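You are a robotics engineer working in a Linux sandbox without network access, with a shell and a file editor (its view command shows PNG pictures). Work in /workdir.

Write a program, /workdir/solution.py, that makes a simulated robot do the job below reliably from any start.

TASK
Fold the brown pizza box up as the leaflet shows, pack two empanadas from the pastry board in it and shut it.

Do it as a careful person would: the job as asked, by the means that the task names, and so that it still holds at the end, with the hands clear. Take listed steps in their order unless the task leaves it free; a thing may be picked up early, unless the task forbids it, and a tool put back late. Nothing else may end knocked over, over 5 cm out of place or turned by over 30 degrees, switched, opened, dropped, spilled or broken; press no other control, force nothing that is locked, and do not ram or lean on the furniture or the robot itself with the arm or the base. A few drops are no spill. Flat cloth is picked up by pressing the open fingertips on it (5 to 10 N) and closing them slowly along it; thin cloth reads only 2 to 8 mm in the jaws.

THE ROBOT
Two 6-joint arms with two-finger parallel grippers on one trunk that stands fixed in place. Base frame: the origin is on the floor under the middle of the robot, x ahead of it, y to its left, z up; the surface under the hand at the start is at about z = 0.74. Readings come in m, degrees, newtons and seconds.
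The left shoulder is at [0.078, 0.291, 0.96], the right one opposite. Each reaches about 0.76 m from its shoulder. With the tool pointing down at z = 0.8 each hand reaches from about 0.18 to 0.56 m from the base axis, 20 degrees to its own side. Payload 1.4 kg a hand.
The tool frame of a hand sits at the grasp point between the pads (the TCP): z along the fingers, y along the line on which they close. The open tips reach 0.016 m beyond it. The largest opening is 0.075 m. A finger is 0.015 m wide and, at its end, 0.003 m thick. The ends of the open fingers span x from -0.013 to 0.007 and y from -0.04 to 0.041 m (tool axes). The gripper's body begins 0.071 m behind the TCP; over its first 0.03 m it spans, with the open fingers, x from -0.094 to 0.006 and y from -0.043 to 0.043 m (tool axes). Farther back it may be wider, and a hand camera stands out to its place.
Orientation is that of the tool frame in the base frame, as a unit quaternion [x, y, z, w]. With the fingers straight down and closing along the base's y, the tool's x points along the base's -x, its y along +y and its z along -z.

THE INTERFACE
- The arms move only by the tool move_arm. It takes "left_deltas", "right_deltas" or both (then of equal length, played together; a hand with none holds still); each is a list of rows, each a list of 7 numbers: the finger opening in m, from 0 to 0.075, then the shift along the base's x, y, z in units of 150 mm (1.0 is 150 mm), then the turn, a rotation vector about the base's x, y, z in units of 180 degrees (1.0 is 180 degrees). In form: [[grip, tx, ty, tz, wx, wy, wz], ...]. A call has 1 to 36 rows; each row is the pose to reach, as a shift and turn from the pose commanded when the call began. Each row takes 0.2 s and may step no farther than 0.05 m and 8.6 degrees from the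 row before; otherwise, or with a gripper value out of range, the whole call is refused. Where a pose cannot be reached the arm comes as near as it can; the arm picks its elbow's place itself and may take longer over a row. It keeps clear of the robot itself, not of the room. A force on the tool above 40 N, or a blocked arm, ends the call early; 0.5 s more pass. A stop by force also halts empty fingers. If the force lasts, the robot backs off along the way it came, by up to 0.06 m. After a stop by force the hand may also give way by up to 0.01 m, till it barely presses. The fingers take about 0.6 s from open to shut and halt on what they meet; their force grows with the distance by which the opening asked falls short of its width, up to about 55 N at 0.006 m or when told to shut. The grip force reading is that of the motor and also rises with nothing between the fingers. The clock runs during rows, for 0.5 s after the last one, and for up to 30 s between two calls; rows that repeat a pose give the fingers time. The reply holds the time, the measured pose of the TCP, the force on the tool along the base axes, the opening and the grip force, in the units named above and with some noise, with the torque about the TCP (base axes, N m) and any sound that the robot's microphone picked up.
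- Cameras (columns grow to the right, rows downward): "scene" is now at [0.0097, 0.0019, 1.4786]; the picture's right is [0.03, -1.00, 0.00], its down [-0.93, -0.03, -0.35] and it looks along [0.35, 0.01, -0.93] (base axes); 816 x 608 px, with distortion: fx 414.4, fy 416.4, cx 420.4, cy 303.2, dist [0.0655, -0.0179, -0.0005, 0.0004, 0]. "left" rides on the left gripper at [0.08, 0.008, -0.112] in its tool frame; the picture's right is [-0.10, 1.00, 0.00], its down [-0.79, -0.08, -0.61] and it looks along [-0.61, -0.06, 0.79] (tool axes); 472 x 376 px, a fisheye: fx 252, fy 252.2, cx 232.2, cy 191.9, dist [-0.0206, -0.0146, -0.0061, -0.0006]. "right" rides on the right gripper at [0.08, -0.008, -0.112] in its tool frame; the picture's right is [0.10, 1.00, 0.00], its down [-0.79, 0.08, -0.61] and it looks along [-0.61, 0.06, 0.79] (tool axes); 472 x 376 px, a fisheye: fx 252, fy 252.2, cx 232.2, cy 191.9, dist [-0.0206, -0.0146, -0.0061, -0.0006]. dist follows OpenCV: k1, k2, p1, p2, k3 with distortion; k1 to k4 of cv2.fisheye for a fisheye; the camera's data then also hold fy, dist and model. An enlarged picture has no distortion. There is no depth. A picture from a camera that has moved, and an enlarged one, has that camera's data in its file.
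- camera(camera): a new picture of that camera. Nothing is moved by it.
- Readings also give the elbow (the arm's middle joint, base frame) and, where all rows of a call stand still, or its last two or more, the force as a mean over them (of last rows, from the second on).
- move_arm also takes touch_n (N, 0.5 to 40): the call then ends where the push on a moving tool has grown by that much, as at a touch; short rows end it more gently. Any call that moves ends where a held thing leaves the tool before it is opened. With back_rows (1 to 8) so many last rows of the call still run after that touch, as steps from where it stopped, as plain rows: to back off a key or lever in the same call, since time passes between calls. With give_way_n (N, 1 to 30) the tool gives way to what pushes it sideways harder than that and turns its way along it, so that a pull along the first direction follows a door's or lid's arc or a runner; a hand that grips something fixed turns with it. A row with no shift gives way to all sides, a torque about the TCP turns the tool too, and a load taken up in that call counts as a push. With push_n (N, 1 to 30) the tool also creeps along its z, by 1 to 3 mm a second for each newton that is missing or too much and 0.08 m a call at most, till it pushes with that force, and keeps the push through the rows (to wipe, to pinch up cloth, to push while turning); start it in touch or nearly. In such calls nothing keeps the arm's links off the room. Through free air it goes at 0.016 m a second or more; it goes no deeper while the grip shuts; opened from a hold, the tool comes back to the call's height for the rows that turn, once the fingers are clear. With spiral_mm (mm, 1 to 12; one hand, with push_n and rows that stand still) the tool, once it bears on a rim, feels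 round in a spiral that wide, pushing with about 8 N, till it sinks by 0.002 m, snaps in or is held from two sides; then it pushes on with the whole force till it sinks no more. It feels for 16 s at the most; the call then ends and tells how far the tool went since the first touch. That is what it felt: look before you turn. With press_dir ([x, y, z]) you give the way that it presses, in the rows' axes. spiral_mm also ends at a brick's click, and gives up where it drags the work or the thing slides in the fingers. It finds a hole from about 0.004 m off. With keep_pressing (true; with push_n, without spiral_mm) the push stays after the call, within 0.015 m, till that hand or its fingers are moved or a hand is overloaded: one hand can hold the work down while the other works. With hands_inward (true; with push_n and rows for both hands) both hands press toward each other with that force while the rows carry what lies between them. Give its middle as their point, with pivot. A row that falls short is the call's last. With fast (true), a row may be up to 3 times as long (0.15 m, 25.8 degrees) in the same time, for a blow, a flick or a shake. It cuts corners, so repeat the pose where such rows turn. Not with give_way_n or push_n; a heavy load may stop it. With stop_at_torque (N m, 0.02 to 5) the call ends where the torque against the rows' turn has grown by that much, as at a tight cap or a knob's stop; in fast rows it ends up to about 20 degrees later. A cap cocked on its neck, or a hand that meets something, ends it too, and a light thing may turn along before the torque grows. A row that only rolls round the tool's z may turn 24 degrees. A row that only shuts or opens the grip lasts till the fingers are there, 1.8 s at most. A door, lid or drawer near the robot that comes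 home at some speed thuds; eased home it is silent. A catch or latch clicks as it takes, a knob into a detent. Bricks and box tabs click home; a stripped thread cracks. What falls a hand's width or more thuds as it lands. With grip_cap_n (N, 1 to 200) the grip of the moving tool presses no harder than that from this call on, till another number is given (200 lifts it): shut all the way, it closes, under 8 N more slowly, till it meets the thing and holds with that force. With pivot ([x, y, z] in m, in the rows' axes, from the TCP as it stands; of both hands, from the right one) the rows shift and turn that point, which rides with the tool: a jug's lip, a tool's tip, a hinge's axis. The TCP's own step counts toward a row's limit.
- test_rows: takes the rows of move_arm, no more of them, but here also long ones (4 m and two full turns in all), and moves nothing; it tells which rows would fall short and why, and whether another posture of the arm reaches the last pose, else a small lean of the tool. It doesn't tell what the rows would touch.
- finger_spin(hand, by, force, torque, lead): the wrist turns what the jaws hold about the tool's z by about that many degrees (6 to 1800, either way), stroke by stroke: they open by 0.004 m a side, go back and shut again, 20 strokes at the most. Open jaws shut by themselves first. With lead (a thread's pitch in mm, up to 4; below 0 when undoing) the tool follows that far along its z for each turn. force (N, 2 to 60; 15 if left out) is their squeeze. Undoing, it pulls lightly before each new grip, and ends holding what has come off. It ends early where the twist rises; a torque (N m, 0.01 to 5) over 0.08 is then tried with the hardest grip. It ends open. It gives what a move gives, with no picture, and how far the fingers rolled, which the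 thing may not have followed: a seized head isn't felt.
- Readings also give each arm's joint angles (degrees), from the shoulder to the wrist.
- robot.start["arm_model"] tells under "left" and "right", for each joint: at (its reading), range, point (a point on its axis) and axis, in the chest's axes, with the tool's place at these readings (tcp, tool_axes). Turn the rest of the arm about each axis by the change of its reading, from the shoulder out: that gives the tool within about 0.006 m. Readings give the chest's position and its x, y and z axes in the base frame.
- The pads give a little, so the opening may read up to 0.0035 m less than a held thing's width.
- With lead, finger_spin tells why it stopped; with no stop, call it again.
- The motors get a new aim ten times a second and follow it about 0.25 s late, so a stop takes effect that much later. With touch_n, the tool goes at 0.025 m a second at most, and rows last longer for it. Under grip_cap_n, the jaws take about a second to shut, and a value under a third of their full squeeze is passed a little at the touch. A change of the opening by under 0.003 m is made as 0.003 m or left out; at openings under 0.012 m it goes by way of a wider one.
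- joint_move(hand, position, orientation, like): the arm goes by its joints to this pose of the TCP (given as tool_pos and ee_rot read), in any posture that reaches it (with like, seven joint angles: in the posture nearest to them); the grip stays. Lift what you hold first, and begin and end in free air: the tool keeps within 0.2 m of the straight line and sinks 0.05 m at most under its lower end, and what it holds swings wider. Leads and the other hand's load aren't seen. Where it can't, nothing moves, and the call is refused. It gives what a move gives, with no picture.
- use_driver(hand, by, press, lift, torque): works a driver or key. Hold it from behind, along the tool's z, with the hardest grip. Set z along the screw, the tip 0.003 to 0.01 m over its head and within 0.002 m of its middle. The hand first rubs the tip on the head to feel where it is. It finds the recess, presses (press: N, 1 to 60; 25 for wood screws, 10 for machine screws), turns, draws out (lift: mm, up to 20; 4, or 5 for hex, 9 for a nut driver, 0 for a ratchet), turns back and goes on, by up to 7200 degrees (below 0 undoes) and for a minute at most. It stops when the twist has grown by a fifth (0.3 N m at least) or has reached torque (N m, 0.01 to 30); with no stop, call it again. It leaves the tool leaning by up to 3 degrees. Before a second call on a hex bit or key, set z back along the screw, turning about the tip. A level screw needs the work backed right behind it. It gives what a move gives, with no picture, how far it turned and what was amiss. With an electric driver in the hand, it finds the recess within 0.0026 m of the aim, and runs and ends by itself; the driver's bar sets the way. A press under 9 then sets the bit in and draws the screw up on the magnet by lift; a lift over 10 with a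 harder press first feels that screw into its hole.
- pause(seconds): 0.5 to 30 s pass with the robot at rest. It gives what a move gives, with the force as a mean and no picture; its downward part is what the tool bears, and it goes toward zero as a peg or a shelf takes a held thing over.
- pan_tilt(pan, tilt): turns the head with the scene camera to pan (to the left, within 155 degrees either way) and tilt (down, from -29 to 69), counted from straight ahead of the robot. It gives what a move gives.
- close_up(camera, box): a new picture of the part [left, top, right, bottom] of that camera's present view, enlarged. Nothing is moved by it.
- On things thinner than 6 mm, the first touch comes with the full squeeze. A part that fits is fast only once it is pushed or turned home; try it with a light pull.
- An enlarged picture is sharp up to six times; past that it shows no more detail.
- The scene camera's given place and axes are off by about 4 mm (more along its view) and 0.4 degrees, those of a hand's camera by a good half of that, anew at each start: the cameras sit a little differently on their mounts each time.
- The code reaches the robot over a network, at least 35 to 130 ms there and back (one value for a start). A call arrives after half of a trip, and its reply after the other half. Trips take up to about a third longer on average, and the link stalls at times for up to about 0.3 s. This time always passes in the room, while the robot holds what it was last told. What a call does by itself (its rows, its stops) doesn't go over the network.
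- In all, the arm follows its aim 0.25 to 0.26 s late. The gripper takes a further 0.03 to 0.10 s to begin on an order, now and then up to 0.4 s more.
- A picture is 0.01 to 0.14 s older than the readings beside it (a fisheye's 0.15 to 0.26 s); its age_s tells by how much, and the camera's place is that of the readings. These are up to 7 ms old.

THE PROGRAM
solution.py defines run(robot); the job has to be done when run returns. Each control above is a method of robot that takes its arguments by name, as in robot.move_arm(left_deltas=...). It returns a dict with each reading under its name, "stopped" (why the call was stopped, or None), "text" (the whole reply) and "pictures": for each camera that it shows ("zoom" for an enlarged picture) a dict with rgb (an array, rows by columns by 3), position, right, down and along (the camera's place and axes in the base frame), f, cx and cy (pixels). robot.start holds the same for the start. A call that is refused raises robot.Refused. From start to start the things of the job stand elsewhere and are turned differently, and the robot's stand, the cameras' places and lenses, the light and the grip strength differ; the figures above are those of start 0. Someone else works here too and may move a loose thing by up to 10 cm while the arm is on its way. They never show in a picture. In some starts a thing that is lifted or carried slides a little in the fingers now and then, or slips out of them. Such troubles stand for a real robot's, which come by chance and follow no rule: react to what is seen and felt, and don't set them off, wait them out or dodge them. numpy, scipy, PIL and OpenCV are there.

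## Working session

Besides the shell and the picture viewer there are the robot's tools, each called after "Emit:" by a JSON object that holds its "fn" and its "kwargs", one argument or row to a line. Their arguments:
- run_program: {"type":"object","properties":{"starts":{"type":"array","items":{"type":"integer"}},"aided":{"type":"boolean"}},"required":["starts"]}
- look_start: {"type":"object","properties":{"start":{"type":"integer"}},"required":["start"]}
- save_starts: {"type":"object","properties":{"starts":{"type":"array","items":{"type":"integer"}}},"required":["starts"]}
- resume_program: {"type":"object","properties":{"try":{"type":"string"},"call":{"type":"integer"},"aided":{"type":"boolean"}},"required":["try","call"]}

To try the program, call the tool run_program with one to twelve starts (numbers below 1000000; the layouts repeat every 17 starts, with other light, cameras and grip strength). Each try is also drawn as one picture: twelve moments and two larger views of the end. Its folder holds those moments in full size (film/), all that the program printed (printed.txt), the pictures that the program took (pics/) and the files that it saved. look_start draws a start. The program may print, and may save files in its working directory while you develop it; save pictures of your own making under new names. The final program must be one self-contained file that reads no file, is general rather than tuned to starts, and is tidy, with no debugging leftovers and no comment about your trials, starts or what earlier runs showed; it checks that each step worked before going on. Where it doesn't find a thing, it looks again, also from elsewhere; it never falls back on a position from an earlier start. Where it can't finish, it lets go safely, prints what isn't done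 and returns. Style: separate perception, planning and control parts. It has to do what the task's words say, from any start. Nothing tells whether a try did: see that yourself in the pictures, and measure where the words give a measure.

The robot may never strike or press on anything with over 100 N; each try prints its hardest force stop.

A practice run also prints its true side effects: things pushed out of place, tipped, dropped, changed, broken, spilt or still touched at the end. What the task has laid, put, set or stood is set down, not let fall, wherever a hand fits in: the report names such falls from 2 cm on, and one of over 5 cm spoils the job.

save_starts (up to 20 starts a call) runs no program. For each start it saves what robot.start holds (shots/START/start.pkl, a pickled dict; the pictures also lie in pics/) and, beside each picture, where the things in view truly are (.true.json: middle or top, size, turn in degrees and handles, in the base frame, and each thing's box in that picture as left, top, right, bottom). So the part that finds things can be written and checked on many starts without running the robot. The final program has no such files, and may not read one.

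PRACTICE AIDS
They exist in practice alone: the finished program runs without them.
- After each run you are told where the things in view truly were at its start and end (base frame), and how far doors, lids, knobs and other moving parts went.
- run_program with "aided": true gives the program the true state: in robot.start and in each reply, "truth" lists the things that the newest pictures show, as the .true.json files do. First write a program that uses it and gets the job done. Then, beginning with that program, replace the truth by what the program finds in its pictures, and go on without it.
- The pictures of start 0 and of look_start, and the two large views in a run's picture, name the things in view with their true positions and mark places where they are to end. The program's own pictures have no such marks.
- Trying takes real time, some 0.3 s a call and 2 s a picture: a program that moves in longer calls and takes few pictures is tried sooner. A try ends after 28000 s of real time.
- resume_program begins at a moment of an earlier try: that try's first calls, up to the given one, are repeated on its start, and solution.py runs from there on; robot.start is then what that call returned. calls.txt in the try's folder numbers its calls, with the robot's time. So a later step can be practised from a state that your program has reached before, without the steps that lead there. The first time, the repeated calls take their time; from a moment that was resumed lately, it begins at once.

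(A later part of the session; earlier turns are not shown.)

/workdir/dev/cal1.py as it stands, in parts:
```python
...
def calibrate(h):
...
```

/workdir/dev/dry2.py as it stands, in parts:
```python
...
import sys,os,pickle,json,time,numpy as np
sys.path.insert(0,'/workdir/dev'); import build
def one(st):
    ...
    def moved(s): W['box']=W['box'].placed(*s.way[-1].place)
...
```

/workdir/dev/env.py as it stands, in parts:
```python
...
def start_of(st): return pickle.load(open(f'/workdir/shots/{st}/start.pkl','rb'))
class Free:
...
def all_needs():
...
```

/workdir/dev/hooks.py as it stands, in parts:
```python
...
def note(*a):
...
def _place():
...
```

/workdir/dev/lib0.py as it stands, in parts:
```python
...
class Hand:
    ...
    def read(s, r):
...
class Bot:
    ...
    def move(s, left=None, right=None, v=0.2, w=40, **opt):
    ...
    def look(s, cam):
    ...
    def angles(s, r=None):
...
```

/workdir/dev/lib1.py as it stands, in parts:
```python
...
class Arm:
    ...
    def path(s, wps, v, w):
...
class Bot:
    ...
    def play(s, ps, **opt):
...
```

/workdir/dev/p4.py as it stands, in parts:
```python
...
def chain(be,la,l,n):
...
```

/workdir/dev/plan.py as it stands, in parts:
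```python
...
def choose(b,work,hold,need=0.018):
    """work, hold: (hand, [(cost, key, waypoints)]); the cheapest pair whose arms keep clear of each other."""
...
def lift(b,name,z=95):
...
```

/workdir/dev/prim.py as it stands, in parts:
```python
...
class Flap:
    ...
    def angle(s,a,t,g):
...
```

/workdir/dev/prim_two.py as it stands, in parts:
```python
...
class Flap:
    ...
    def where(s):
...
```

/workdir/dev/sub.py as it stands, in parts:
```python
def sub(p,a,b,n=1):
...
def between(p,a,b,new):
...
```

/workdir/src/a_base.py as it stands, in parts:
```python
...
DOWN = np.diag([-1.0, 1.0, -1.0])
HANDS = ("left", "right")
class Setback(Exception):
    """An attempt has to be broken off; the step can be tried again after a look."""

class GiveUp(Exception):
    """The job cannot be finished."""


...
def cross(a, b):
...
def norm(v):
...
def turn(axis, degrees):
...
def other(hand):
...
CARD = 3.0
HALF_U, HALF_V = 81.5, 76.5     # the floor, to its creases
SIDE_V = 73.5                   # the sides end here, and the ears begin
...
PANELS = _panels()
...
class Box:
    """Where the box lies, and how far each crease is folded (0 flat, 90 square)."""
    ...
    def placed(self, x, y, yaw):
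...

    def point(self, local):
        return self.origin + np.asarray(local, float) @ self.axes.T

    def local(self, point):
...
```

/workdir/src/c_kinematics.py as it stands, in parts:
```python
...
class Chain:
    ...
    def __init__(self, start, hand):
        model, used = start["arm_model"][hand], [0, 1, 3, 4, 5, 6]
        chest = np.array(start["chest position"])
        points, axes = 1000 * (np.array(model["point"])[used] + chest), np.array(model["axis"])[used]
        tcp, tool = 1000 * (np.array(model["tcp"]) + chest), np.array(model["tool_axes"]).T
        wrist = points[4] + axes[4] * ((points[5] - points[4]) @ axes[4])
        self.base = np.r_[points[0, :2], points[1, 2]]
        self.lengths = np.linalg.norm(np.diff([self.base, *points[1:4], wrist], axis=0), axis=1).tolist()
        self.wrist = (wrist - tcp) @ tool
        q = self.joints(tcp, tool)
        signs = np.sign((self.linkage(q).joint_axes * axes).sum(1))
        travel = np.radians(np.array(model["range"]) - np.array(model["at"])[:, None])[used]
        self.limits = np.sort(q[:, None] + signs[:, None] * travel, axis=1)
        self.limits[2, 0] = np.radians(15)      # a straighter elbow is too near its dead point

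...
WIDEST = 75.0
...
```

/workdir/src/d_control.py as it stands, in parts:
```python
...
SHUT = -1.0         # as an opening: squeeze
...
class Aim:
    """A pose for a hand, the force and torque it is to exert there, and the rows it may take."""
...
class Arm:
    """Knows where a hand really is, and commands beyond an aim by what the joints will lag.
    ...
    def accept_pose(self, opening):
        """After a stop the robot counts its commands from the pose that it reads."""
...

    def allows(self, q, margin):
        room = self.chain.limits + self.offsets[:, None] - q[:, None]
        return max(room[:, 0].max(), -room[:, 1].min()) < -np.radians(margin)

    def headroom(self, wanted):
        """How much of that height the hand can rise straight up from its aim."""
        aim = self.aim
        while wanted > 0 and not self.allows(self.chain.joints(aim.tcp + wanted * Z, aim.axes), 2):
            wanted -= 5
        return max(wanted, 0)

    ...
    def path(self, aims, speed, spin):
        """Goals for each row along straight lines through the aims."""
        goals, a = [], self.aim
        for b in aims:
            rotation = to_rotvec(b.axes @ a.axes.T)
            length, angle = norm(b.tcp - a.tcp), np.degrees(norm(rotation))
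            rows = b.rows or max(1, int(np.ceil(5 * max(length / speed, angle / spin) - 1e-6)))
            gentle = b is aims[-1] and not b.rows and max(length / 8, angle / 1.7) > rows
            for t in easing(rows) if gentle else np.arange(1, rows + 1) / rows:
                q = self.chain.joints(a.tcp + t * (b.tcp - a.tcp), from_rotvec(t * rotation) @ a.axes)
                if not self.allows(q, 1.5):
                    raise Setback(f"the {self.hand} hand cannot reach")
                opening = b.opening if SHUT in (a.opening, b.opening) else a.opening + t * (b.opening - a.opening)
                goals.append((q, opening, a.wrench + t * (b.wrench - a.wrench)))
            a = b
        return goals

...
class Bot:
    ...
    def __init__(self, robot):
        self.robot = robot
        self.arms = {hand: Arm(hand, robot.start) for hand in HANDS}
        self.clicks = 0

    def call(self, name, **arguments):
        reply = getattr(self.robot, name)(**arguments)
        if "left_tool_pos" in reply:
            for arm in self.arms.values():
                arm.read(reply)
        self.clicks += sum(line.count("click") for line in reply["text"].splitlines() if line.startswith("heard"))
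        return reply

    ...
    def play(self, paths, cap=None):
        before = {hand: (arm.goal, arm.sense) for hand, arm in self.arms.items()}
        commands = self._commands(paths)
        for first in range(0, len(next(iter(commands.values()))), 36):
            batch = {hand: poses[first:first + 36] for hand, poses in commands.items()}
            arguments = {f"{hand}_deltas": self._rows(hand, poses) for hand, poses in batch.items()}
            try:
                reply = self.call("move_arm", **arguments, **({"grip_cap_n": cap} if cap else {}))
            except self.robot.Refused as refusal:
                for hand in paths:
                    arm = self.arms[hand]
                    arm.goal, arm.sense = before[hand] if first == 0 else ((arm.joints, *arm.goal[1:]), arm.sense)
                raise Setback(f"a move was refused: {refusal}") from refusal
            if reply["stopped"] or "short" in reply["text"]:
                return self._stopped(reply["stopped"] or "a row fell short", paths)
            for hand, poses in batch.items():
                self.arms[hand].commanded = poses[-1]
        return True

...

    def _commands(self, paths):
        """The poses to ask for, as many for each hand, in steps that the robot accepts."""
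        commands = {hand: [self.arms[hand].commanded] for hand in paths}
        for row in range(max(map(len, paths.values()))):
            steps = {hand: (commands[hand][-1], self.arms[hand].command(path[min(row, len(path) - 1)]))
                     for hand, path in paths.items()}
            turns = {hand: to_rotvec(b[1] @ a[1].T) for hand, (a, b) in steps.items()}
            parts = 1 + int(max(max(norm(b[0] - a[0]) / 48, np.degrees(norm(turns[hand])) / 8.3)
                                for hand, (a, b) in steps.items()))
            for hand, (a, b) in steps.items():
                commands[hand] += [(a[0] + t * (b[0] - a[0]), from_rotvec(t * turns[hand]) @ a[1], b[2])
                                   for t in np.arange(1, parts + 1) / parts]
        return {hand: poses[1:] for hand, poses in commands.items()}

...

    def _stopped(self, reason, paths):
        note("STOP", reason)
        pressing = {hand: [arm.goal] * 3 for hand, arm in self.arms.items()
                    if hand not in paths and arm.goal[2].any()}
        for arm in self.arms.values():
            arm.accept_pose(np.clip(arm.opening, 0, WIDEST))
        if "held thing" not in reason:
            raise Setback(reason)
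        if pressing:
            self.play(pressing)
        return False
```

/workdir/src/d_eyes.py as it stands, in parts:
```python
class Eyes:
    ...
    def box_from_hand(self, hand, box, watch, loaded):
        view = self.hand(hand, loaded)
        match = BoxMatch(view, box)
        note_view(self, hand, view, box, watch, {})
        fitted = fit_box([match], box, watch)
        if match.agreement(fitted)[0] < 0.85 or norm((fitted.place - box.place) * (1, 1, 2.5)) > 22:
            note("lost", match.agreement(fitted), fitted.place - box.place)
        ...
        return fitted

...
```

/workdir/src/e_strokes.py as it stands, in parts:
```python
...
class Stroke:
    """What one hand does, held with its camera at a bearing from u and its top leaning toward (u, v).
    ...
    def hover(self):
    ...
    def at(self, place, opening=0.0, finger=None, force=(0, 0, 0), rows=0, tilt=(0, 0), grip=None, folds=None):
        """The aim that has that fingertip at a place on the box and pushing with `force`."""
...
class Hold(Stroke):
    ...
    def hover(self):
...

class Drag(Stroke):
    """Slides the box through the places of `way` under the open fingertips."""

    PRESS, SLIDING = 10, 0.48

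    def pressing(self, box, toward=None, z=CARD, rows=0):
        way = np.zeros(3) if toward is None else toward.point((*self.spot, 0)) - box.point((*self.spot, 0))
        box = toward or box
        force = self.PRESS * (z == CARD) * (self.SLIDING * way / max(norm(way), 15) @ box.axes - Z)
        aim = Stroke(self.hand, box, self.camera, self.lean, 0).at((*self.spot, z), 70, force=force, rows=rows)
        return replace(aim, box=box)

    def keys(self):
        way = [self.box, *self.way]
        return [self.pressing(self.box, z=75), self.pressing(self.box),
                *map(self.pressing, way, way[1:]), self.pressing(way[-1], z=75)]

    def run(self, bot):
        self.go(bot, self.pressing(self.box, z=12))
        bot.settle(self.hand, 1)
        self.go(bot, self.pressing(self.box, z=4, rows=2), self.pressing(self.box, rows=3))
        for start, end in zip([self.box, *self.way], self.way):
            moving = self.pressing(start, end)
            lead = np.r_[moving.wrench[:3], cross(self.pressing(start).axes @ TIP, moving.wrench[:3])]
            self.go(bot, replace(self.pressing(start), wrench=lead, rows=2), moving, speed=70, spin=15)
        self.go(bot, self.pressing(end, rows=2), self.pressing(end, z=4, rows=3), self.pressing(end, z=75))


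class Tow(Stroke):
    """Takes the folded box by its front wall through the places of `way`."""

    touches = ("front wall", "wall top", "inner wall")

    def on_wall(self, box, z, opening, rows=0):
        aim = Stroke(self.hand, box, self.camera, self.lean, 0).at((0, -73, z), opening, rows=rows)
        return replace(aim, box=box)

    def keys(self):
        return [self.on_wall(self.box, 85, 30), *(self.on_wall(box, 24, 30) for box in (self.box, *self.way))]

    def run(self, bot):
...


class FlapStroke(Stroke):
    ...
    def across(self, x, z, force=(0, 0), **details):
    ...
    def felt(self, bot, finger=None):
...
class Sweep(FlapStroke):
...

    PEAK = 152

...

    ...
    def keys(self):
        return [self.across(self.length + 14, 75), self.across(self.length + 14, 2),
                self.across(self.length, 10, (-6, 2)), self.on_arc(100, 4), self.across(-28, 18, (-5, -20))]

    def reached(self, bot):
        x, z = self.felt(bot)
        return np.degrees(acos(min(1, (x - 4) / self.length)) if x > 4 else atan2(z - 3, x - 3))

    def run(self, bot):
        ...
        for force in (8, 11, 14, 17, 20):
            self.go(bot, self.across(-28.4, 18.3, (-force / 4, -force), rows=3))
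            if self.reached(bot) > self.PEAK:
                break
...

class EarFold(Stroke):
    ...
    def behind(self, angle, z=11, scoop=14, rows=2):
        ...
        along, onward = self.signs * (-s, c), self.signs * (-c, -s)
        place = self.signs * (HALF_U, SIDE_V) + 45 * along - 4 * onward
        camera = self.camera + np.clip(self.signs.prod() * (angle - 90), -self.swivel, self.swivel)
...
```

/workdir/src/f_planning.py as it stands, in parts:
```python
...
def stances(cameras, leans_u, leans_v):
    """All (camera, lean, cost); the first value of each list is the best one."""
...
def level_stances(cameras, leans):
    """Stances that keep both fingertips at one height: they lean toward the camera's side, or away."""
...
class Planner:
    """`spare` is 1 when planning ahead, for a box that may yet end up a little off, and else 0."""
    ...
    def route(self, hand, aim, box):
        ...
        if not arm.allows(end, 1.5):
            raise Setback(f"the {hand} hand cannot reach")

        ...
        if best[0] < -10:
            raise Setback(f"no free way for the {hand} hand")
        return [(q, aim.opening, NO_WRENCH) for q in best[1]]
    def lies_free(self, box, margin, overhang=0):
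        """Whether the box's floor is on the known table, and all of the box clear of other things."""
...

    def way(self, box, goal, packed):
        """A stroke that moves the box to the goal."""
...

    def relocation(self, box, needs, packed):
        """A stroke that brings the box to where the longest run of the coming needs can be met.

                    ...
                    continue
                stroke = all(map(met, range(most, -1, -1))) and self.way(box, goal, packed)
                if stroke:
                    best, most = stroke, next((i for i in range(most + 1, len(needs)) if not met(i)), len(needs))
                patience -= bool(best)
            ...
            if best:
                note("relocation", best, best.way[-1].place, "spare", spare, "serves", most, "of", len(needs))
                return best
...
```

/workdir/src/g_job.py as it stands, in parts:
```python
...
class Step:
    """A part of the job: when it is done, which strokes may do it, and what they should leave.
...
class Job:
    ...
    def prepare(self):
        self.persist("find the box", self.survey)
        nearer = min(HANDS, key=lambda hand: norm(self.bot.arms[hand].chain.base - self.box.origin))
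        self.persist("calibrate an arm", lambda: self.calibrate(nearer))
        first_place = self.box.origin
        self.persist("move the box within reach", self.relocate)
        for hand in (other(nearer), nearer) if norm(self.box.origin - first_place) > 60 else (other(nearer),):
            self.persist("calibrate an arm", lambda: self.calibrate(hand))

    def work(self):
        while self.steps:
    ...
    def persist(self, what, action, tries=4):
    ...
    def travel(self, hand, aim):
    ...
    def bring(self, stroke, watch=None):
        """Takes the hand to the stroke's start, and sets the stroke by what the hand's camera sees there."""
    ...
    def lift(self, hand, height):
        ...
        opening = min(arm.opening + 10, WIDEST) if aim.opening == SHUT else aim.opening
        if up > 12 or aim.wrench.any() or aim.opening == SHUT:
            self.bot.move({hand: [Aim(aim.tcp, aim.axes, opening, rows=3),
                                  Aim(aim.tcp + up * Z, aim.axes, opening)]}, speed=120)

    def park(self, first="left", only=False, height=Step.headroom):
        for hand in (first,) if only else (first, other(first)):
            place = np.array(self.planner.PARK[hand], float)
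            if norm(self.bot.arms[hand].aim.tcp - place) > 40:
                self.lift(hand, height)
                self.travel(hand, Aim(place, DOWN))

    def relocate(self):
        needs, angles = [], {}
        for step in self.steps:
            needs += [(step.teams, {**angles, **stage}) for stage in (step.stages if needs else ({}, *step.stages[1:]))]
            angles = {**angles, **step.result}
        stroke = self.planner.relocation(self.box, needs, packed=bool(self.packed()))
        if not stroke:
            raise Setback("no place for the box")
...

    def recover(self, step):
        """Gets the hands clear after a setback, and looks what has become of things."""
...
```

```bash
cd /workdir
grep -h "Sweep" runs/072*/log.txt | grep -E "F \[ *-?[0-9]+ +-?0 +-(8|11|14|17|20)\]" | sed 's/  */ /g' | cut -c1-130 | head -40; grep -h -A3 "SETBACK.*cannot reach" runs/072*/log.txt | head -0; python3 dev/lg.py '072_start18' | cut -c1-200
```

```text
103 198s Sweep l tip [59.5 8.4 22.1] goal [53 10 18] F [-2 0 -8] o0 FBE=-5 FFE=-5 FS=137 |370,142,26
104 199s Sweep l tip [58.3 8.5 20.8] goal [53 10 18] F [ -3 0 -11] o0 FBE=-10 FFE=-10 FS=139 |370,142,26
105 200s Sweep l tip [57. 8.4 19.4] goal [53 10 18] F [ -4 0 -14] o0 FBE=-15 FFE=-15 FS=142 |370,142,26
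106 201s Sweep l tip [56. 8.6 18.4] goal [53 10 18] F [ -4 0 -17] o0 FBE=-20 FFE=-20 FS=144 |370,142,26
107 202s Sweep l tip [54.4 9. 16.9] goal [53 10 18] F [ -5 0 -20] o0 FBE=-27 FFE=-27 FS=146 |370,142,26
136 263s Sweep r tip [-56.9 -39. 21. ] goal [-53 -40 18] F [ 2 0 -8] o0 NBE=-8 NFE=-8 NS=139 |370,142,27
137 264s Sweep r tip [-55.9 -38.8 19.1] goal [-53 -40 18] F [ 3 0 -11] o0 NBE=-16 NFE=-16 NS=142 |370,142,27
138 266s Sweep r tip [-54.9 -38.8 17.6] goal [-53 -40 18] F [ 3 0 -14] o0 NBE=-24 NFE=-24 NS=146 |370,142,27
164 318s Sweep l tip [59.5 39.3 23.1] goal [53 40 18] F [-2 0 -8] o0 FBE=-4 FFE=-4 FS=137 |418,47,15
165 320s Sweep l tip [59.5 40.1 20.9] goal [53 40 18] F [ -3 0 -11] o0 FBE=-7 FFE=-7 FS=138 |418,47,15
166 321s Sweep l tip [58. 40.5 19.2] goal [53 40 18] F [ -4 0 -14] o0 FBE=-13 FFE=-13 FS=141 |418,47,15
228 440s Sweep r tip [-58.7 -42.8 18.5] goal [-53 -40 18] F [ 2 0 -8] o0 NBE=-15 NFE=-15 NS=142 |403,33,12
229 442s Sweep r tip [-57.9 -42.7 17.3] goal [-53 -40 18] F [ 3 0 -11] o0 NBE=-22 NFE=-22 NS=145 |403,33,12
230 443s Sweep r tip [-57.1 -43.2 15.8] goal [-53 -40 18] F [ 4 0 -14] o0 NBE=-29 NFE=-29 NS=147 |403,33,12
102 197s Sweep l tip [53.4 12.3 24.3] goal [53 10 18] F [-2 0 -8] o0 FBE=-3 FFE=-3 FS=136 |393,139,-7
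103 198s Sweep l tip [51.9 12.3 22.8] goal [53 10 18] F [ -3 0 -11] o0 FBE=-6 FFE=-6 FS=138 |393,139,-7
104 200s Sweep l tip [50.4 12.2 21.7] goal [53 10 18] F [ -3 0 -14] o0 FBE=-12 FFE=-12 FS=140 |393,139,-7
105 201s Sweep l tip [49.2 12.3 20.2] goal [53 10 18] F [ -4 0 -17] o0 FBE=-16 FFE=-16 FS=142 |393,139,-7
194 373s Sweep r tip [-64.8 -39.4 15.9] goal [-53 -40 18] F [ 2 0 -8] o0 NBE=-5 NFE=-5 NS=137 |470,152,7
195 374s Sweep r tip [-70.4 -40. 10.4] goal [-53 -40 18] F [ 3 0 -11] o0 |470,152,7
211 408s Sweep r tip [-73. -44.4 8.5] goal [-53 -40 18] F [ 2 0 -8] o0 NBE=-1 NFE=-1 NS=132 |470,152,7
176 340s Sweep l tip [57. 41.9 22.1] goal [53 40 18] F [-2 0 -8] o0 FBE=-6 FFE=-6 |322,112,3
177 341s Sweep l tip [57.6 42.7 20.3] goal [53 40 18] F [ -3 0 -11] o0 |322,112,3
178 342s Sweep l tip [56.4 43. 19. ] goal [53 40 18] F [ -4 0 -14] o0 FBE=-8 FFE=-8 FS=138 |322,112,3
179 343s Sweep l tip [53.3 44.1 16.9] goal [53 40 18] F [ -4 0 -17] o0 FBE=-12 FFE=-12 FS=140 |322,112,3
248 467s Sweep r tip [-55.1 -40.9 24.3] goal [-53 -40 18] F [ 2 0 -8] o0 NBE=-18 NFE=-18 NS=143 |363,199,9
249 468s Sweep r tip [-54.1 -41. 22.5] goal [-53 -40 18] F [ 3 0 -11] o0 NBE=-25 NFE=-25 NS=146 |363,199,9
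250 470s Sweep r tip [-53. -41.6 20. ] goal [-53 -40 18] F [ 3 0 -14] o0 NBE=-34 NFE=-34 NS=149 |363,199,9
251 471s Sweep r tip [-50. -41.4 13.2] goal [-53 -40 18] F [ 4 0 -17] o0 NBE=-74 NFE=-74 NS=160 |363,199,9
105 196s Sweep l tip [56.1 10.6 24.1] goal [53 10 18] F [-2 0 -8] o0 FBE=-6 FFE=-6 FS=138 |390,99,22
106 198s Sweep l tip [54.5 10.5 22. ] goal [53 10 18] F [ -3 0 -11] o0 FBE=-14 FFE=-14 FS=141 |390,99,22
107 199s Sweep l tip [53.7 10.6 20.8] goal [53 10 18] F [ -4 0 -14] o0 FBE=-17 FFE=-17 FS=143 |390,99,22
108 200s Sweep l tip [52.3 10.6 19.7] goal [53 10 18] F [ -4 0 -17] o0 FBE=-22 FFE=-22 FS=144 |390,99,22
== 072_start18
 RELOC@25[385 120 -5]
54 lift inner wall's edge: FirstLiftL IW:0/-0; IW:9/3!;
65 lift inner wall's edge: FirstLiftL IW:10/3!; IW:9/7;
76 raise far side: FirstLiftL FS:4/0 FFE:-0/0 FBE:0/0; FS:7/12! FFE:-1/0 FBE:0/0;
85 raise far side: SweepL+HoldR FS:86/84 FFE:-8/? FBE:-10/-9;
112 raise near side: FirstLiftL NS:0/0 NFE:0/0 NBE:-4/0; NS:20/16 NFE:0/0 NBE:0/0;
120 raise near side: SweepR+HoldL NS:81/82 NFE:-9/? NBE:-1/-9!;
143 fold near back ear in: RELOC@145[385 120 -5] EarFoldL+HoldR NBE:91/90 NS:74/74;
169 fold near front ear in: EarFoldR+HoldL NFE:90/? NS:73/74;
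184 fold far back ear in: EarFoldL+HoldR FBE:26/26 FS:85/84;
199 fold far back ear in: EarFoldL+HoldR FBE:81/80 FS:70/68;
214 fold far front ear in: RELOC@216[370 150 -5] EarFoldL+HoldR FFE:85/? FS:80/78;
241 straighten far side: StraightenL+HoldR STOP@247 SB@247(K straighten the far side a row fell short) FS:80/78;
253 straighten far side: StraightenL+HoldR STOP@256 SB@256(the commanded pose is now the measured one) FS:80/78;
260 straighten near side: StraightenR+HoldL NS:81/82;
272 fold front wall over a: FrontWallR+HoldL W:90/? WT:98/? IW:97/?;
312 bend lid's far wing up: FirstLiftL FW:0/0; FW:14/7!;
322 bend lid's far wing up: FirstLiftL FW:14/7!; FW:14/19;
333 bend lid's far wing up: CurlL FW:22/19; FW:24/24;
342 bend lid's far wing up: CurlL FW:29/24; FW:28/29;
353 bend lid's far wing up: CurlL FW:26/29; STOP@359 SB@359(end the lid's far wing up a row fell short) lost@362 FW:45/39!;
365 bend lid's far wing up: RELOC@367[385 90 5] STOP@370 SB@370(end the lid's far wing up a row fell short) STOP@371 SB@371( 760s SETBACK in recovery a row fell short) lost@374 FW:42/39;
377 bend lid's far wing up: RELOC@379[385 90 5] CurlL FW:44/39; FW:58/59;
401 bend lid's near wing u: RELOC@404[385 90 5] RELOC@416[385 90 5] RELOC@428[385 90 5] SB@438( lid's near wing up the hands cannot reach) NW:6/0!;
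440 bend lid's near wing u: RELOC@442[385 90 5] RELOC@453[385 90 5] RELOC@465[385 90 5] SB@475( lid's near wing up the hands cannot reach) NW:4/0;
477 bend lid's near wing u: RELOC@479[385 90 5] RELOC@491[385 90 5] RELOC@503[385 90 5] SB@513( lid's near wing up the hands cannot reach) NW:5/0;
515 bend lid's near wing u: RELOC@517[385 90 5] RELOC@528[385 90 5] RELOC@540[385 90 5] SB@550( lid's near wing up the hands cannot reach) NW:4/0;
552 bend lid's near wing u: RELOC@554[385 90 5] RELOC@566[385 90 5] RELOC@578[385 90 5] SB@588( lid's near wing up the hands cannot reach) NW:5/0;
590 bend lid's near wing u: RELOC@592[385 90 5] RELOC@604[385 90 5] RELOC@616[385 90 5] SB@626( lid's near wing up the hands cannot reach) NW:4/0;
628 bend lid's near wing u: RELOC@630[385 90 5] RELOC@642[385 90 5] RELOC@654[385 90 5] SB@664( lid's near wing up the hands cannot reach) NW:4/0;
666 bend lid's near wing u: RELOC@668[385 90 5] RELOC@680[385 90 5] RELOC@692[385 90 5] SB@702( lid's near wing up the hands cannot reach) NW:4/0;
704 bend lid's near wing u: RELOC@706[385 90 5] RELOC@718[385 90 5] RELOC@730[385 90 5] SB@740( lid's near wing up the hands cannot reach) NW:4/0; END@742 TRUE FBE=80 FFE=90 FS=89 FW=59 W=89 IW=99 NBE
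```

```bash
cd /workdir && python3 - <<'E'
import sys; sys.path.insert(0,'/workdir/dev')
from sub import *
sub('A','''class GiveUp(Exception):''','''class NoWay(Setback):
    """A move is not possible; nothing has moved."""


class GiveUp(Exception):''')
sub('A','''    def point(self, local):''','''    def way_to(self, other):
        """About how far the card has to move to lie like the other box."""
        return norm((other.place - self.place) * (1, 1, 2.5))

    def point(self, local):''')
sub('Y','norm((fitted.place - box.place) * (1, 1, 2.5)) > 22','box.way_to(fitted) > 22')
sub('K','np.radians(15)      #','np.radians(8)       #')
between('C','    def allows(self, q, margin):','    def headroom','''    def slack(self, q):
        """How many degrees the joints are from their limits; the nearly straight elbow counts for less."""
        room = (self.chain.limits + self.offsets[:, None] - q[:, None]) * (-1, 1)
        room[2, 0] /= 3.5
        return np.degrees(room.min())

    def allows(self, q, margin):
        return self.slack(q) > margin

''')
sub('C','''        goals, a = [], self.aim
''','''        goals, a, margin = [], self.aim, min(1.5, self.slack(self.goal[0]) - 0.3)
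''')
sub('C','''                if not self.allows(q, 1.5):
                    raise Setback(''','''                if not self.allows(q, margin):
                    raise NoWay(''')
between('C','''            try:
                reply = self.call("move_arm"''','''            for hand, poses in batch.items():''','''            verdict = self.call("test_rows", **arguments)["text"]
            if "short" in verdict:
                for hand in paths:
                    arm = self.arms[hand]
                    arm.goal, arm.sense = before[hand] if first == 0 else ((arm.joints, *arm.goal[1:]), arm.sense)
                raise NoWay(verdict)
            reply = self.call("move_arm", **arguments, **({"grip_cap_n": cap} if cap else {}))
            if reply["stopped"] or "short" in reply["text"]:
                return self._stopped(reply["stopped"], paths)
''')
between('C','    def _stopped(self, reason, paths):','','''    def _stopped(self, reason, paths):
        """A stop makes both hands' commands their measured poses; a row that falls short, only its own."""
        note("STOP", reason)
        pressing = {hand: [arm.goal] * 3 for hand, arm in self.arms.items()
                    if hand not in paths and arm.goal[2].any()}
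        for hand in HANDS if reason else paths:
            self.arms[hand].accept_pose(np.clip(self.arms[hand].opening, 0, WIDEST))
            self.astray.add(hand)
        if "held thing" not in (reason or ""):
            raise Setback(reason or "a row fell short")
        if pressing:
            self.play(pressing)
        return False
''')
sub('C','''        self.clicks = 0

    def call(self, name, **arguments):
        reply = getattr(self.robot, name)(**arguments)
''','''        self.clicks = 0
        self.astray = set()     # the hands whose command is only roughly known

    def call(self, name, **arguments):
        try:
            reply = getattr(self.robot, name)(**arguments)
        except self.robot.Refused as refusal:
            raise NoWay(f"{name} was refused: {refusal}") from refusal
''')
sub('C','''    def _commands(self, paths):''','''    def pin_down(self, hand):
        """Gives a hand in free air its command outright, if a stop has left it in doubt."""
        if hand in self.astray:
            tcp, axes, _ = self.arms[hand].commanded
            with suppress(NoWay):
                self.call("joint_move", hand=hand, position=(tcp / 1000).tolist(),
                          orientation=Rotation.from_matrix(axes).as_quat().tolist())
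                self.astray.remove(hand)

    def _commands(self, paths):''')
between('S','class Drag(Stroke):','class Tow(Stroke):','''class Drag(Stroke):
    """One of the two hands that slide the box through the places of `way` under their shut fingers."""

    PRESS, SLIDING = 7, 0.42

    def on(self, box, z=CARD, pull=None, rows=0):
        """The hand leans toward its shoulder as far as it must to reach."""
        reach = box.local(self.shoulder)[:2] - self.spot
        toward = reach / norm(reach)
        lean = self.lean + toward * max(0, (norm(reach) - 470) / 4.3 - self.lean @ toward)
        force = (0, 0, 0) if pull is None else pull @ box.axes - self.PRESS * Z
        aim = Stroke(self.hand, box, self.camera, lean, 0).at((*self.spot, z), force=force, rows=rows)
        return replace(aim, box=box)

    def pull(self, box, goal):
        """This hand's share of what overcomes the friction under the two pressed panels."""
        spots = np.array([(*self.spot, 0), (*self.partner, 0)])
        feet = np.vstack([spots + 85 * X, spots - 85 * X])
        ways = goal.point(feet) - box.point(feet)
        frictions = self.PRESS * self.SLIDING / 2 * ways / np.maximum(np.linalg.norm(ways, axis=1), 1)[:, None]
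        torque = np.cross(box.point(feet) - box.point(spots.mean(0)), frictions).sum(0)
        apart = box.axes @ (spots[0] - spots[1])
        return frictions.sum(0) / 2 + cross(torque, apart) / norm(apart) ** 2

    def keys(self):
        way = [self.box, *self.way]
        return [self.on(self.box, 75), *(self.on(box, pull=self.pull(*leg)) for leg in zip(way, way[1:]) for box in leg),
                self.on(way[-1], 75)]

    def toward(self, box, goal):
        steps = [box.placed(*place) for place in np.linspace(box.place, goal.place, 2 + int(box.way_to(goal) / 14))]
        aims = [self.on(b, pull=self.pull(a, b), rows=1) for a, b in zip(steps, steps[1:])]
        return [self.on(box, pull=self.pull(*steps[:2]), rows=2), *aims]

    def felt_box(self, bot, partner):
        (a, b), (felt_a, felt_b) = (self.spot, partner.spot), (self.where(bot)[:2], partner.where(bot)[:2])
        turned = np.angle(complex(*(felt_a - felt_b)) / complex(*(a - b)), deg=True)
        origin = (felt_a + felt_b) / 2 - turn(Z, turned)[:2, :2] @ (a + b) / 2
        return self.box.placed(*self.box.point((*origin, 0))[:2], self.box.yaw + turned)

    def run(self, bot, partner):
        both, box, at_rest = (self, partner), self.box, np.zeros(3)
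        bot.move({drag.hand: [drag.on(box, 12), drag.on(box, rows=2), drag.on(box, pull=at_rest, rows=3)]
                  for drag in both})
        for drag in both:
            drag.spot = drag.where(bot)[:2]
        for goal in self.way:
            lag = np.zeros(3)
            for _ in range(4):
                if box.way_to(goal) > 4:
                    beyond = goal.placed(*goal.place + 0.85 * lag)
                    bot.move({drag.hand: drag.toward(box, beyond) for drag in both})
                    box = self.felt_box(bot, partner)
                    note("   drag", beyond.place, box.place, _place())
                    lag = np.clip(beyond.place - box.place, (-20, -20, -8), (20, 20, 8))
        bot.move({drag.hand: [drag.on(box, pull=at_rest, rows=3), drag.on(box, 4, rows=3), drag.on(box, 75)]
                  for drag in both})


''')
sub('S','''        place = self.signs * (HALF_U, SIDE_V) + 45 * along - 4 * onward''','''        place = self.signs * (HALF_U, SIDE_V) + (PANELS[self.ear].length - 13) * along - 4 * onward''')
sub('S','PEAK = 152','PEAK, FLEX = 148, 0.3       # the hand reads lower than it is by so many mm for each newton')
sub('S','''    def reached(self, bot):
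        x, z = self.felt(bot)
        return np.degrees(acos(min(1, (x - 4) / self.length)) if x > 4 else atan2(z - 3, x - 3))''','''    def reached(self, bot, force=0):
        x, z = self.felt(bot)
        return np.degrees(acos(min(1, (x - 4) / self.length)) if x > 4 else atan2(z + self.FLEX * force - 3, x - 3))''')
sub('S','''(-force / 4, -force), rows=3))
            if self.reached(bot) > self.PEAK:''','''(-0.35 * force, -force), rows=3))
            if self.reached(bot, force) > self.PEAK:''')
sub('S','self.across(-28, 18, (-5, -20))]','self.across(-28, 18, (-7, -20))]')
between('P','''    def way(self, box, goal, packed):''','''    def relocation(''','''    def way(self, box, goal):
        """The strokes that move the box to the goal."""
        (x, y, yaw), (goal_x, goal_y, goal_yaw) = box.place, goal.place
        for via in ([], [box.placed(goal_x, goal_y, yaw)], [box.placed(x, y, goal_yaw)], [box.placed(x, goal_y, yaw)]):
            way = [box, *via, goal]
            if all(self.lies_free(box.placed(*a.place + t * (b.place - a.place)), 0, overhang=25)
                   for a, b in zip(way, way[1:]) for t in (0.25, 0.5, 0.75, 1)):
                strokes = self.choose(self.movers(box, way[1:]))
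                if strokes:
                    return strokes
        return None

    def movers(self, box, way):
        """A closed front wall is a handle; else two hands press on panels that lie flat."""
        teams = []
        if box.angles["inner wall"] > 80:
            teams.append(([Tow("right", box, *stance, way=way) for stance in level_stances((180,), (10, 0, 22, 32))],))
        for i, spots in enumerate([(98, -98), (160, -30), (35, -98), (200, 20)]):
            if (spots[0] < HALF_V or box.angles["back wall"] < 6) and (spots[1] > -HALF_V or box.angles["front wall"] < 6):
                teams.append([[Drag(hand, box, camera, lean, cost + 3 + i / 3, way=way, spot=(0, v), partner=(0, partner),
                                    shoulder=self.arms[hand].chain.base)
                               for camera, lean, cost in stances(180 - sign * np.array([90, 45, 0]), (0, 15),
                                                                 sign * np.array([15, 30]))]
                              for hand, sign, v, partner in zip(HANDS, (1, -1), spots, spots[::-1])])
        return teams

''')
sub('P','''    def relocation(self, box, needs, packed):
        """A stroke that brings''','''    def relocation(self, box, needs):
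        """The strokes that bring''')
sub('P','''stroke = all(map(met, range(most, -1, -1))) and self.way(box, goal, packed)
                if stroke:
                    best, most = stroke,''','''strokes = all(map(met, range(most, -1, -1))) and self.way(box, goal)
                if strokes:
                    best, most = strokes,''')
sub('P','best, best.way[-1].place','best, best[0].way[-1].place')
sub('P','raise Setback(f"the {hand} hand cannot reach")','raise NoWay(f"the {hand} hand cannot reach")')
sub('P','raise Setback(f"no free way','raise NoWay(f"no free way')
between('G','''        nearer = min(HANDS''','''    def work(self):''','''        self.persist("move the box within reach", self.relocate)
        for hand in HANDS:
            self.persist("calibrate an arm", lambda: self.calibrate(hand))

''')
between('G','''        stroke = self.planner.relocation(''','''    def recover(''','''        strokes = self.planner.relocation(self.box, needs)
        if not strokes:
            raise Setback("no place for the box")
        start, goal = self.box, strokes[0].way[-1]
        if start.way_to(goal) < 6:
            return
        if len(strokes) == 1:
            self.bring(strokes[0])
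        else:
            for drag in strokes:
                self.travel(drag.hand, drag.hover())
            self.look()
            if start.way_to(self.box) > 20:
                raise Setback("the box has moved")
        strokes[0].run(self.bot, *strokes[1:])
        self.box = goal
        self.park()
        self.look(whole=True)

''')
between('G','''        if up > 12 or aim.wrench.any() or aim.opening == SHUT:''','''    def relocate(''','''        if up > 12 or aim.wrench.any() or aim.opening == SHUT:
            outward = Y if hand == "left" else -Y
            for aside in (0 * Y, 30 * outward, 30 * X, 70 * outward, 50 * (outward - X)):
                with suppress(NoWay):
                    self.bot.move({hand: [Aim(aim.tcp + aside / 5, aim.axes, opening, rows=3),
                                          Aim(aim.tcp + aside + up * Z, aim.axes, opening)]}, speed=120)
                    return
            raise NoWay(f"the {hand} hand cannot rise")

    def park(self, first="left", only=False, height=Step.headroom):
        for hand in (first,) if only else (first, other(first)):
            place = np.array(self.planner.PARK[hand], float)
            if norm(self.bot.arms[hand].aim.tcp - place) > 40:
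                self.lift(hand, height)
                self.travel(hand, Aim(place, DOWN))
            self.bot.pin_down(hand)

''')
E
cat dev/dry2.py; grep -n "relocation" dev/lg.py
```

```text
"""dry run: python3 dev/dry2.py START... ; perfect arms, predicted box"""
import sys,os,pickle,json,time,numpy as np
sys.path.insert(0,'/workdir/dev'); import build
def one(st):
    os.makedirs(f'/tmp/dry/{st}',exist_ok=True); os.chdir(f'/tmp/dry/{st}'); open('log.txt','w')
    G={'__name__':'__main__'}; exec(compile(build.dev(dict(views=False)),'solution.py','exec'),G); g=type('g',(),G)
    start=pickle.load(open(f'/workdir/shots/{st}/start.pkl','rb')); T=json.load(open(f'/workdir/shots/{st}/pics/000_scene.true.json'))['things']
    tb=[t for t in T if t['name']=='brown pizza box'][0]
    W=dict(box=g.Box((1000*tb['centre'][0],1000*tb['centre'][1],740),tb['yaw']),stroke=None,t=0,pics=0,gap=(99,0))
    W['emp']=[g.Empanada(1000*np.array(t['centre'][:2]),t['yaw']%180,754) for t in T if t['name']=='empanada']
    class Refused(Exception): pass
    class Fake:
        def __init__(s): s.start=start; s.Refused=Refused
        def __getattr__(s,name):
            def f(**k):
                bot=sys._getframe(1).f_locals['self']; r=dict(text='',stopped=None)
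                if name=='move_arm': W['t']+=0.6+0.2*len(k.get('left_deltas') or k['right_deltas'])
                r['clock']=W['t']
                for n,a in bot.arms.items():
                    l=a.motor_chain.linkage(a.goal[0]-a.offsets+a.PLAY*a.sense); r[n+'_tool_pos']=l.tcp/1000; r[n+'_ee_rot']=g.Rotation.from_matrix(l.axes).as_quat()
                    kind=type(W['stroke']).__name__
                    r[n+'_opening']=(a.goal[1] if a.goal[1]>=0 else {'FirstLift':66,'Fetch':44,'Place':44}.get(kind,9))/1000
                    if kind=='Curl' and a.goal[1]==50: r[n+'_opening']=(W['stroke'].inset+W['stroke'].underside(0,W['stroke'].angle+6,W['stroke'].length)[0])/1000
                if type(W['stroke']).__name__=='FrontWall' and bot.arms['right'].goal[1]<0 and bot.arms['right'].goal[2][2]<-15: r['text']='heard: click, click'
                return r
            return f
    play=g.Bot.play
    def play2(self,paths,cap=None):
        N=max(map(len,paths.values()))
        for i in range(0,N,2):
            sh=[a.shapes(*x)[1] for n,a in self.arms.items() for x in [paths[n][min(i,len(paths[n])-1)] if n in paths else a.goal]]
            gap=sh[0].gap(sh[1]); sg=min(s.shelf_gap for s in sh)
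            if gap<8 or sg<-5: G['note']('CLOSE',round(gap),round(min(sg,99)),W['stroke']); break
        return play(self,paths,cap)
    g.Bot.play=play2
    E=g.Eyes
    import glob,cv2
    whole=None
    for p in sorted(glob.glob('/workdir/runs/07[1-9]*/views/00*.pkl')):
        if int(p.split('/')[3].split('start')[1])%17==st:
            d=G['_load'](p)
            if d['tag']=='whole':
                whole=d['view']; whole.rgb=cv2.imdecode(whole.rgb,1); bits,shape=whole.hidden; whole.hidden=np.unpackbits(bits)[:shape[0]*shape[1]].reshape(shape); W['box']=d['box']; break
    def scene(self,*a):
        if whole: return whole
        v=g.View(start['pictures']['scene']); arms=[g.Arm(h,start) for h in g.HANDS]
        v.hide([E.SHELF]+[s for a in arms for s in a.shape.solids()],3); return v
    def cp(b): return g.Box(b.origin,b.yaw,b.angles)
    def pic(x): W['pics']+=1; return x
    def fb(self,table): self.table_edges=g.find_table_edges(scene(self),W['box']); return pic(cp(W['box']))
    E.find_blank=fb
    E.box_from_above=lambda self,*a,**k: pic(cp(W['box']))
    E.box_from_hand=lambda self,*a,**k: pic(cp(W['box']))
    E.sight_hand=lambda self,h,box: pic([(self.bot.arms[h].joints-self.bot.arms[h].offsets,self.bot.arms[h].pose.tcp+0.01,self.bot.arms[h].pose.axes)])
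    box0=W['box']; emp0=list(W['emp'])
    def table(self,box,*a):
        if 'sur' not in W: W['sur']=g.Surroundings(scene(self),box0,emp0,*self.table_edges)
        return pic((list(W['emp']),W['sur']))
    E.table=table; E.empanada_under=lambda self,h,e,*a: pic(e)
    def after(cls,fn):
        run=cls.run
        def r(self,bot,*a): W['stroke']=self; out=run(self,bot,*a); fn(self); return out
        cls.run=r
    def fold(d): W['box']=W['box'].folded(d)
    after(g.FirstLift,lambda s: fold({s.panel:18 if 'wall' not in s.panel and 'side' not in s.panel else 10}))
    after(g.Curl,lambda s: fold({s.panel:90 if s.panel=='flap' and s.angle>22 else s.angle*1.3+5}))
    after(g.Sweep,lambda s: fold({s.panel:86,**{e:-20 for e in s.touches[1:]}}))
    after(g.EarFold,lambda s: fold({s.ear:87,s.side:76}))
    after(g.Straighten,lambda s: fold({s.panel:86}))
    after(g.FrontWall,lambda s: fold(g.CloseFront.result))
    after(g.RaiseLid,lambda s: fold({'back wall':31}))
    def moved(s): W['box']=W['box'].placed(*s.way[-1].place)
    after(g.Drag,moved); after(g.Tow,moved)
    after(g.Fetch,lambda s: W.update(emp=[e for e in W['emp'] if e is not s.empanada]))
    after(g.Place,lambda s: W['emp'].append(g.Empanada(s.box.point((*s.spot,0))[:2],s.box.yaw+90,743)))
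    tw,ph=g.ShutLid.tuck_wings,g.ShutLid.press_home
    g.ShutLid.tuck_wings=lambda self,*a:(W.update(stroke=a[1]),tw(self,*a),fold(self.stages[1]))
    g.ShutLid.press_home=lambda self,*a:(W.update(stroke=a[1]),ph(*a),fold(self.result))
    t0=time.time(); G['run'](Fake()); log=open('log.txt').read().split('\n')
    print('start',st,'whole' if whole else 'startpic',f"calls {G['_S']['n']} pics {W['pics']} robot {W['t']:.0f}s cpu {time.time()-t0:.0f}s")
    for l in log:
        if any(k in l for k in ('SETBACK','relocation','CLOSE','cpu','route','Error','GAVE')): print('   ',l[:200])
for st in sys.argv[1:]: one(int(st))
18:        elif w[2]=='relocation': cur+=f' RELOC@{w[0]}'+re.findall(r'\) (\[.*?\])',l)[0]
```

```bash
cd /workdir && python3 - <<'E'
import sys; sys.path.insert(0,'/workdir/dev')
from sub import *
sub('A','''    def way_to(self, other):
        """About how far the card has to move to lie like the other box."""
        return norm((other.place''','''    def way_to(self, goal):
        """About how far the card has to move to lie like the goal."""
        return norm((goal.place''')
between('C','''            verdict = self.call("test_rows"''','''            if reply["stopped"] or''','''            try:
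                verdict = self.call("test_rows", **arguments)["text"]
                if "short" in verdict:
                    raise NoWay(verdict)
                reply = self.call("move_arm", **arguments, **({"grip_cap_n": cap} if cap else {}))
            except NoWay:
                for hand in paths:
                    arm = self.arms[hand]
                    arm.goal, arm.sense = before[hand] if first == 0 else ((arm.joints, *arm.goal[1:]), arm.sense)
                raise
''')
sub('/workdir/dev/lg.py',r"r'\) (\[.*?\])'",r"r'\) (\[.*?\]) spare'")
sub('/workdir/dev/dry2.py',"print('   ',l[:200])","print('   ',re.sub(r'\\((Drag|Tow).*\\) \\[',r'\\1 [',l)[:130])")
sub('/workdir/dev/dry2.py',"import sys,os,","import re,sys,os,")
E
(timeout 560 python3 dev/dry2.py 0 1 2 3 4 5 6 7 > /tmp/d1.txt 2>&1 &  timeout 560 python3 dev/dry2.py 8 9 10 11 12 13 14 15 16 > /tmp/d2.txt 2>&1; wait); cat /tmp/d1.txt /tmp/d2.txt | grep -v "s cpu [0-9.]*$" | sed 's/  */ /g' | head -120
```

```text
start 0 whole calls 661 pics 103 robot 865s cpu 66s
 5 6s relocation Drag [355. 180. -5.] spare 1 serves 11 of 22
 187 274s relocation Drag [340. 150. 25.] spare 1 serves 8 of 16
 245 366s relocation Drag [280. 180. 35.] spare 1 serves 4 of 14
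 383 532s relocation Tow [385. 60. 5.] spare 1 serves 10 of 10
start 1 whole calls 645 pics 98 robot 854s cpu 41s
 3 3s relocation Drag [370. 120. -5.] spare 1 serves 22 of 22
 183 261s relocation Drag [385. 150. 5.] spare 1 serves 13 of 16
 241 351s relocation Drag [340. 120. -5.] spare 1 serves 12 of 14
 589 788s CLOSE 70 -10 Hook(left, 238, [ 4. 10.])
start 2 whole calls 633 pics 94 robot 818s cpu 35s
 5 4s relocation Drag [415. 90. -5.] spare 1 serves 9 of 22
 273 395s route right -4 18
 279 404s route right -13 17
 279 404s SETBACK straighten the near side no free way for the right hand
 551 717s relocation Tow [385. 90. 5.] spare 1 serves 2 of 2
start 3 whole calls 647 pics 98 robot 857s cpu 53s
 5 5s relocation Drag [370. 120. -5.] spare 1 serves 22 of 22
 185 264s relocation Drag [385. 150. 5.] spare 1 serves 13 of 16
 243 354s relocation Drag [340. 120. -5.] spare 1 serves 12 of 14
 591 791s CLOSE 70 -10 Hook(left, 238, [ 4. 10.])
start 4 whole calls 649 pics 98 robot 836s cpu 31s
 5 6s relocation Drag [355. 60. -5.] spare 1 serves 22 of 22
 187 259s relocation Drag [355. 90. 5.] spare 1 serves 8 of 16
 419 555s relocation Tow [385. 90. 5.] spare 1 serves 8 of 8
start 5 whole calls 647 pics 98 robot 852s cpu 57s
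 5 4s relocation Drag [460. 90. 15.] spare 1 serves 8 of 22
 231 326s relocation Drag [430. 30. -15.] spare 0 serves 12 of 14
 565 751s relocation Tow [430. 90. 5.] spare 1 serves 2 of 2
start 6 whole calls 673 pics 108 robot 893s cpu 75s
 5 5s relocation Drag [460. 120. 15.] spare 1 serves 8 of 22
 229 327s relocation Drag [445. 240. -25.] spare 0 serves 1 of 14
 265 391s relocation Drag [430. 150. 5.] spare 1 serves 5 of 13
 431 592s relocation Tow [445. 60. -5.] spare 1 serves 6 of 8
 591 792s relocation Tow [430. 90. 5.] spare 1 serves 2 of 2
start 7 whole calls 643 pics 98 robot 837s cpu 36s
 3 1s relocation Drag [400. 180. 25.] spare 1 serves 14 of 22
 225 316s relocation Drag [385. 180. -5.] spare 1 serves 8 of 14
 449 597s relocation Tow [385. 90. 5.] spare 1 serves 6 of 6
start 8 startpic calls 657 pics 103 robot 871s cpu 71s
 1 0s relocation Drag [460. 90. 15.] spare 1 serves 8 of 22
 227 322s relocation Drag [415. 240. -5.] spare 0 serves 3 of 14
 295 438s relocation Drag [430. 120. -5.] spare 1 serves 8 of 11
 535 718s relocation Tow [430. 60. 5.] spare 1 serves 3 of 3
start 9 whole calls 645 pics 98 robot 856s cpu 19s
 5 4s relocation Drag [415. 210. 5.] spare 1 serves 11 of 22
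 229 332s relocation Drag [370. 180. -5.] spare 1 serves 6 of 14
 523 697s relocation Tow [370. 120. 5.] spare 1 serves 3 of 3
start 10 whole calls 677 pics 108 robot 920s cpu 81s
 5 6s relocation Drag [325. 120. 5.] spare 1 serves 3 of 22
 119 173s relocation Drag [370. 240. -5.] spare 1 serves 4 of 19
 201 289s relocation Drag [340. 120. 15.] spare 1 serves 2 of 16
 259 380s relocation Drag [340. 240. -15.] spare 0 serves 3 of 14
 327 501s relocation Drag [340. 120. -5.] spare 1 serves 9 of 11
 621 854s CLOSE 70 -10 Hook(left, 238, [ 4. 10.])
start 11 whole calls 617 pics 88 robot 784s cpu 14s
 3 3s relocation Drag [385. 90. 5.] spare 1 serves 22 of 22
start 12 startpic calls 647 pics 98 robot 832s cpu 57s
 5 6s relocation Drag [370. 150. -15.] spare 1 serves 18 of 22
 185 258s relocation Drag [340. 120. 15.] spare 1 serves 5 of 16
 417 553s relocation Tow [385. 90. 5.] spare 1 serves 8 of 8
start 13 startpic calls 643 pics 98 robot 844s cpu 35s
 3 2s relocation Drag [400. 180. 15.] spare 1 serves 14 of 22
 227 323s relocation Drag [385. 180. -5.] spare 1 serves 11 of 14
 521 689s relocation Tow [385. 90. 5.] spare 1 serves 3 of 3
start 14 startpic calls 675 pics 108 robot 902s cpu 61s
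 3 2s relocation Drag [445. 150. 25.] spare 1 serves 8 of 22
 187 259s relocation Drag [430. 150. 15.] spare 1 serves 2 of 16
 245 350s relocation Drag [430. 240. -15.] spare 1 serves 1 of 14
 313 470s relocation Drag [430. 150. -5.] spare 1 serves 8 of 11
 553 749s relocation Tow [430. 60. 5.] spare 1 serves 1 of 3
start 15 whole calls 645 pics 98 robot 853s cpu 19s
 5 4s relocation Drag [400. 210. 25.] spare 1 serves 11 of 22
 229 328s relocation Drag [385. 180. -5.] spare 1 serves 11 of 14
 523 695s relocation Tow [385. 90. 5.] spare 1 serves 3 of 3
start 16 startpic calls 649 pics 98 robot 867s cpu 30s
 5 6s relocation Drag [370. 150. -15.] spare 1 serves 18 of 22
 187 270s relocation Drag [385. 180. 5.] spare 1 serves 10 of 16
 455 623s relocation Tow [385. 90. 5.] spare 1 serves 6 of 6
```

```bash
cd /workdir && cat > dev/map.py <<'E'
exec(open('/workdir/dev/env.py').read())
import string
st=start_of(16); P=Planner({h:Arm(h,st) for h in HANDS}); P.surroundings=Free(); N=all_needs(); L=string.ascii_lowercase
only=sys.argv[2] if len(sys.argv)>2 else L
if '-15' in sys.argv[1]: print({L[i]:n[0] for i,n in enumerate(N) if L[i] in only})
for yaw in map(int,sys.argv[1].split(',')):
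    print('yaw',yaw,'y=0..240')
    for x in range(310,480,30):
        print(x,*[''.join(L[i] for i,(w,t,a) in enumerate(N) if L[i] in only and not P.choose(t(Box((x,y,740),yaw,a)),1)).ljust(min(12,len(only)+1),'.') for y in range(0,241,60)])
E
(python3 dev/map.py -15,-5 > /tmp/m1.txt & python3 dev/map.py 5,20 > /tmp/m2.txt; wait); cat /tmp/m1.txt /tmp/m2.txt
```

```text
{'a': "lift the inner wall's edge 0", 'b': 'raise the far side 0', 'c': 'raise the far side 1', 'd': 'raise the near side 0', 'e': 'raise the near side 1', 'f': 'fold the near back ear in 0', 'g': 'fold the near front ear in 0', 'h': 'fold the far back ear in 0', 'i': 'fold the far front ear in 0', 'j': 'straighten the far side 0', 'k': 'straighten the near side 0', 'l': 'fold the front wall over a 0', 'm': "bend the lid's far wing up 0", 'n': "bend the lid's far wing up 1", 'o': "bend the lid's near wing u 0", 'p': "bend the lid's near wing u 1", 'q': "bend the lid's flap up 0", 'r': "bend the lid's flap up 1", 's': 'crease the back wall 0', 't': 'pack two empanadas 0', 'u': 'shut the lid 0', 'v': 'shut the lid 1'}
yaw -15 y=0..240
310 cdegkluv.... cdegikluv... cdegiklsuv.. cdegiklsuv.. degiklstuv..
340 gu.......... cgiu........ dgiu........ dgilstu..... dgilstu.....
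370 gu.......... gu.......... giu......... gilstu...... gilstu......
400 ghu......... gu.......... giu......... gilstu...... glstu.......
430 hmnu........ bghiu....... cghitu...... cghijlstu... cghjlstu....
460 bchmnou..... bchijmntu... bchijmntu... bcghijlmstu. cghijlmstu..
yaw -5 y=0..240
310 cdefgkopu... cdefgkopu... defgkopu.... defgiklopsu. defgiklopstu
340 efgu........ cegou....... egu......... egistu...... degilstu....
370 ............ g........... giu......... gstu........ glstu.......
400 u........... u........... itu......... gitu........ glstu.......
430 bcju........ cju......... cijtu....... cijltu...... cgijlstu....
460 bchijmu..... bchijtu..... bchijtu..... chijlstu.... cghijlstu...
yaw 5 y=0..240
310 defgkopu.... cdefgkopu... defgkopu.... defgikoptu.. defgiklopstu
340 efgop....... efgop....... degopu...... degoptu..... deglopstu...
370 ............ ............ o........... got......... glstu.......
400 ............ ............ it.......... itu......... lstu........
430 bciju....... i........... itu......... iltu........ ilstu.......
460 bciju....... bcijtu...... cijtu....... cijlstu..... cgijlstu....
yaw 20 y=0..240
310 cdefhopqru.. defopqru.... defgopqru... defgmopqrtu. defglmnopqrstu
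340 fopqru...... fopqru...... fopqru...... fopqrtu..... flopqrstu...
370 fop......... fiop........ iopt........ opst........ lopstu......
400 is.......... fi.......... ist......... iostu....... ilopstu.....
430 iu.......... istu........ itu......... ilstu....... gilstuv.....
460 bistu....... itu......... istu........ ilstu....... ghijlstuv...
```

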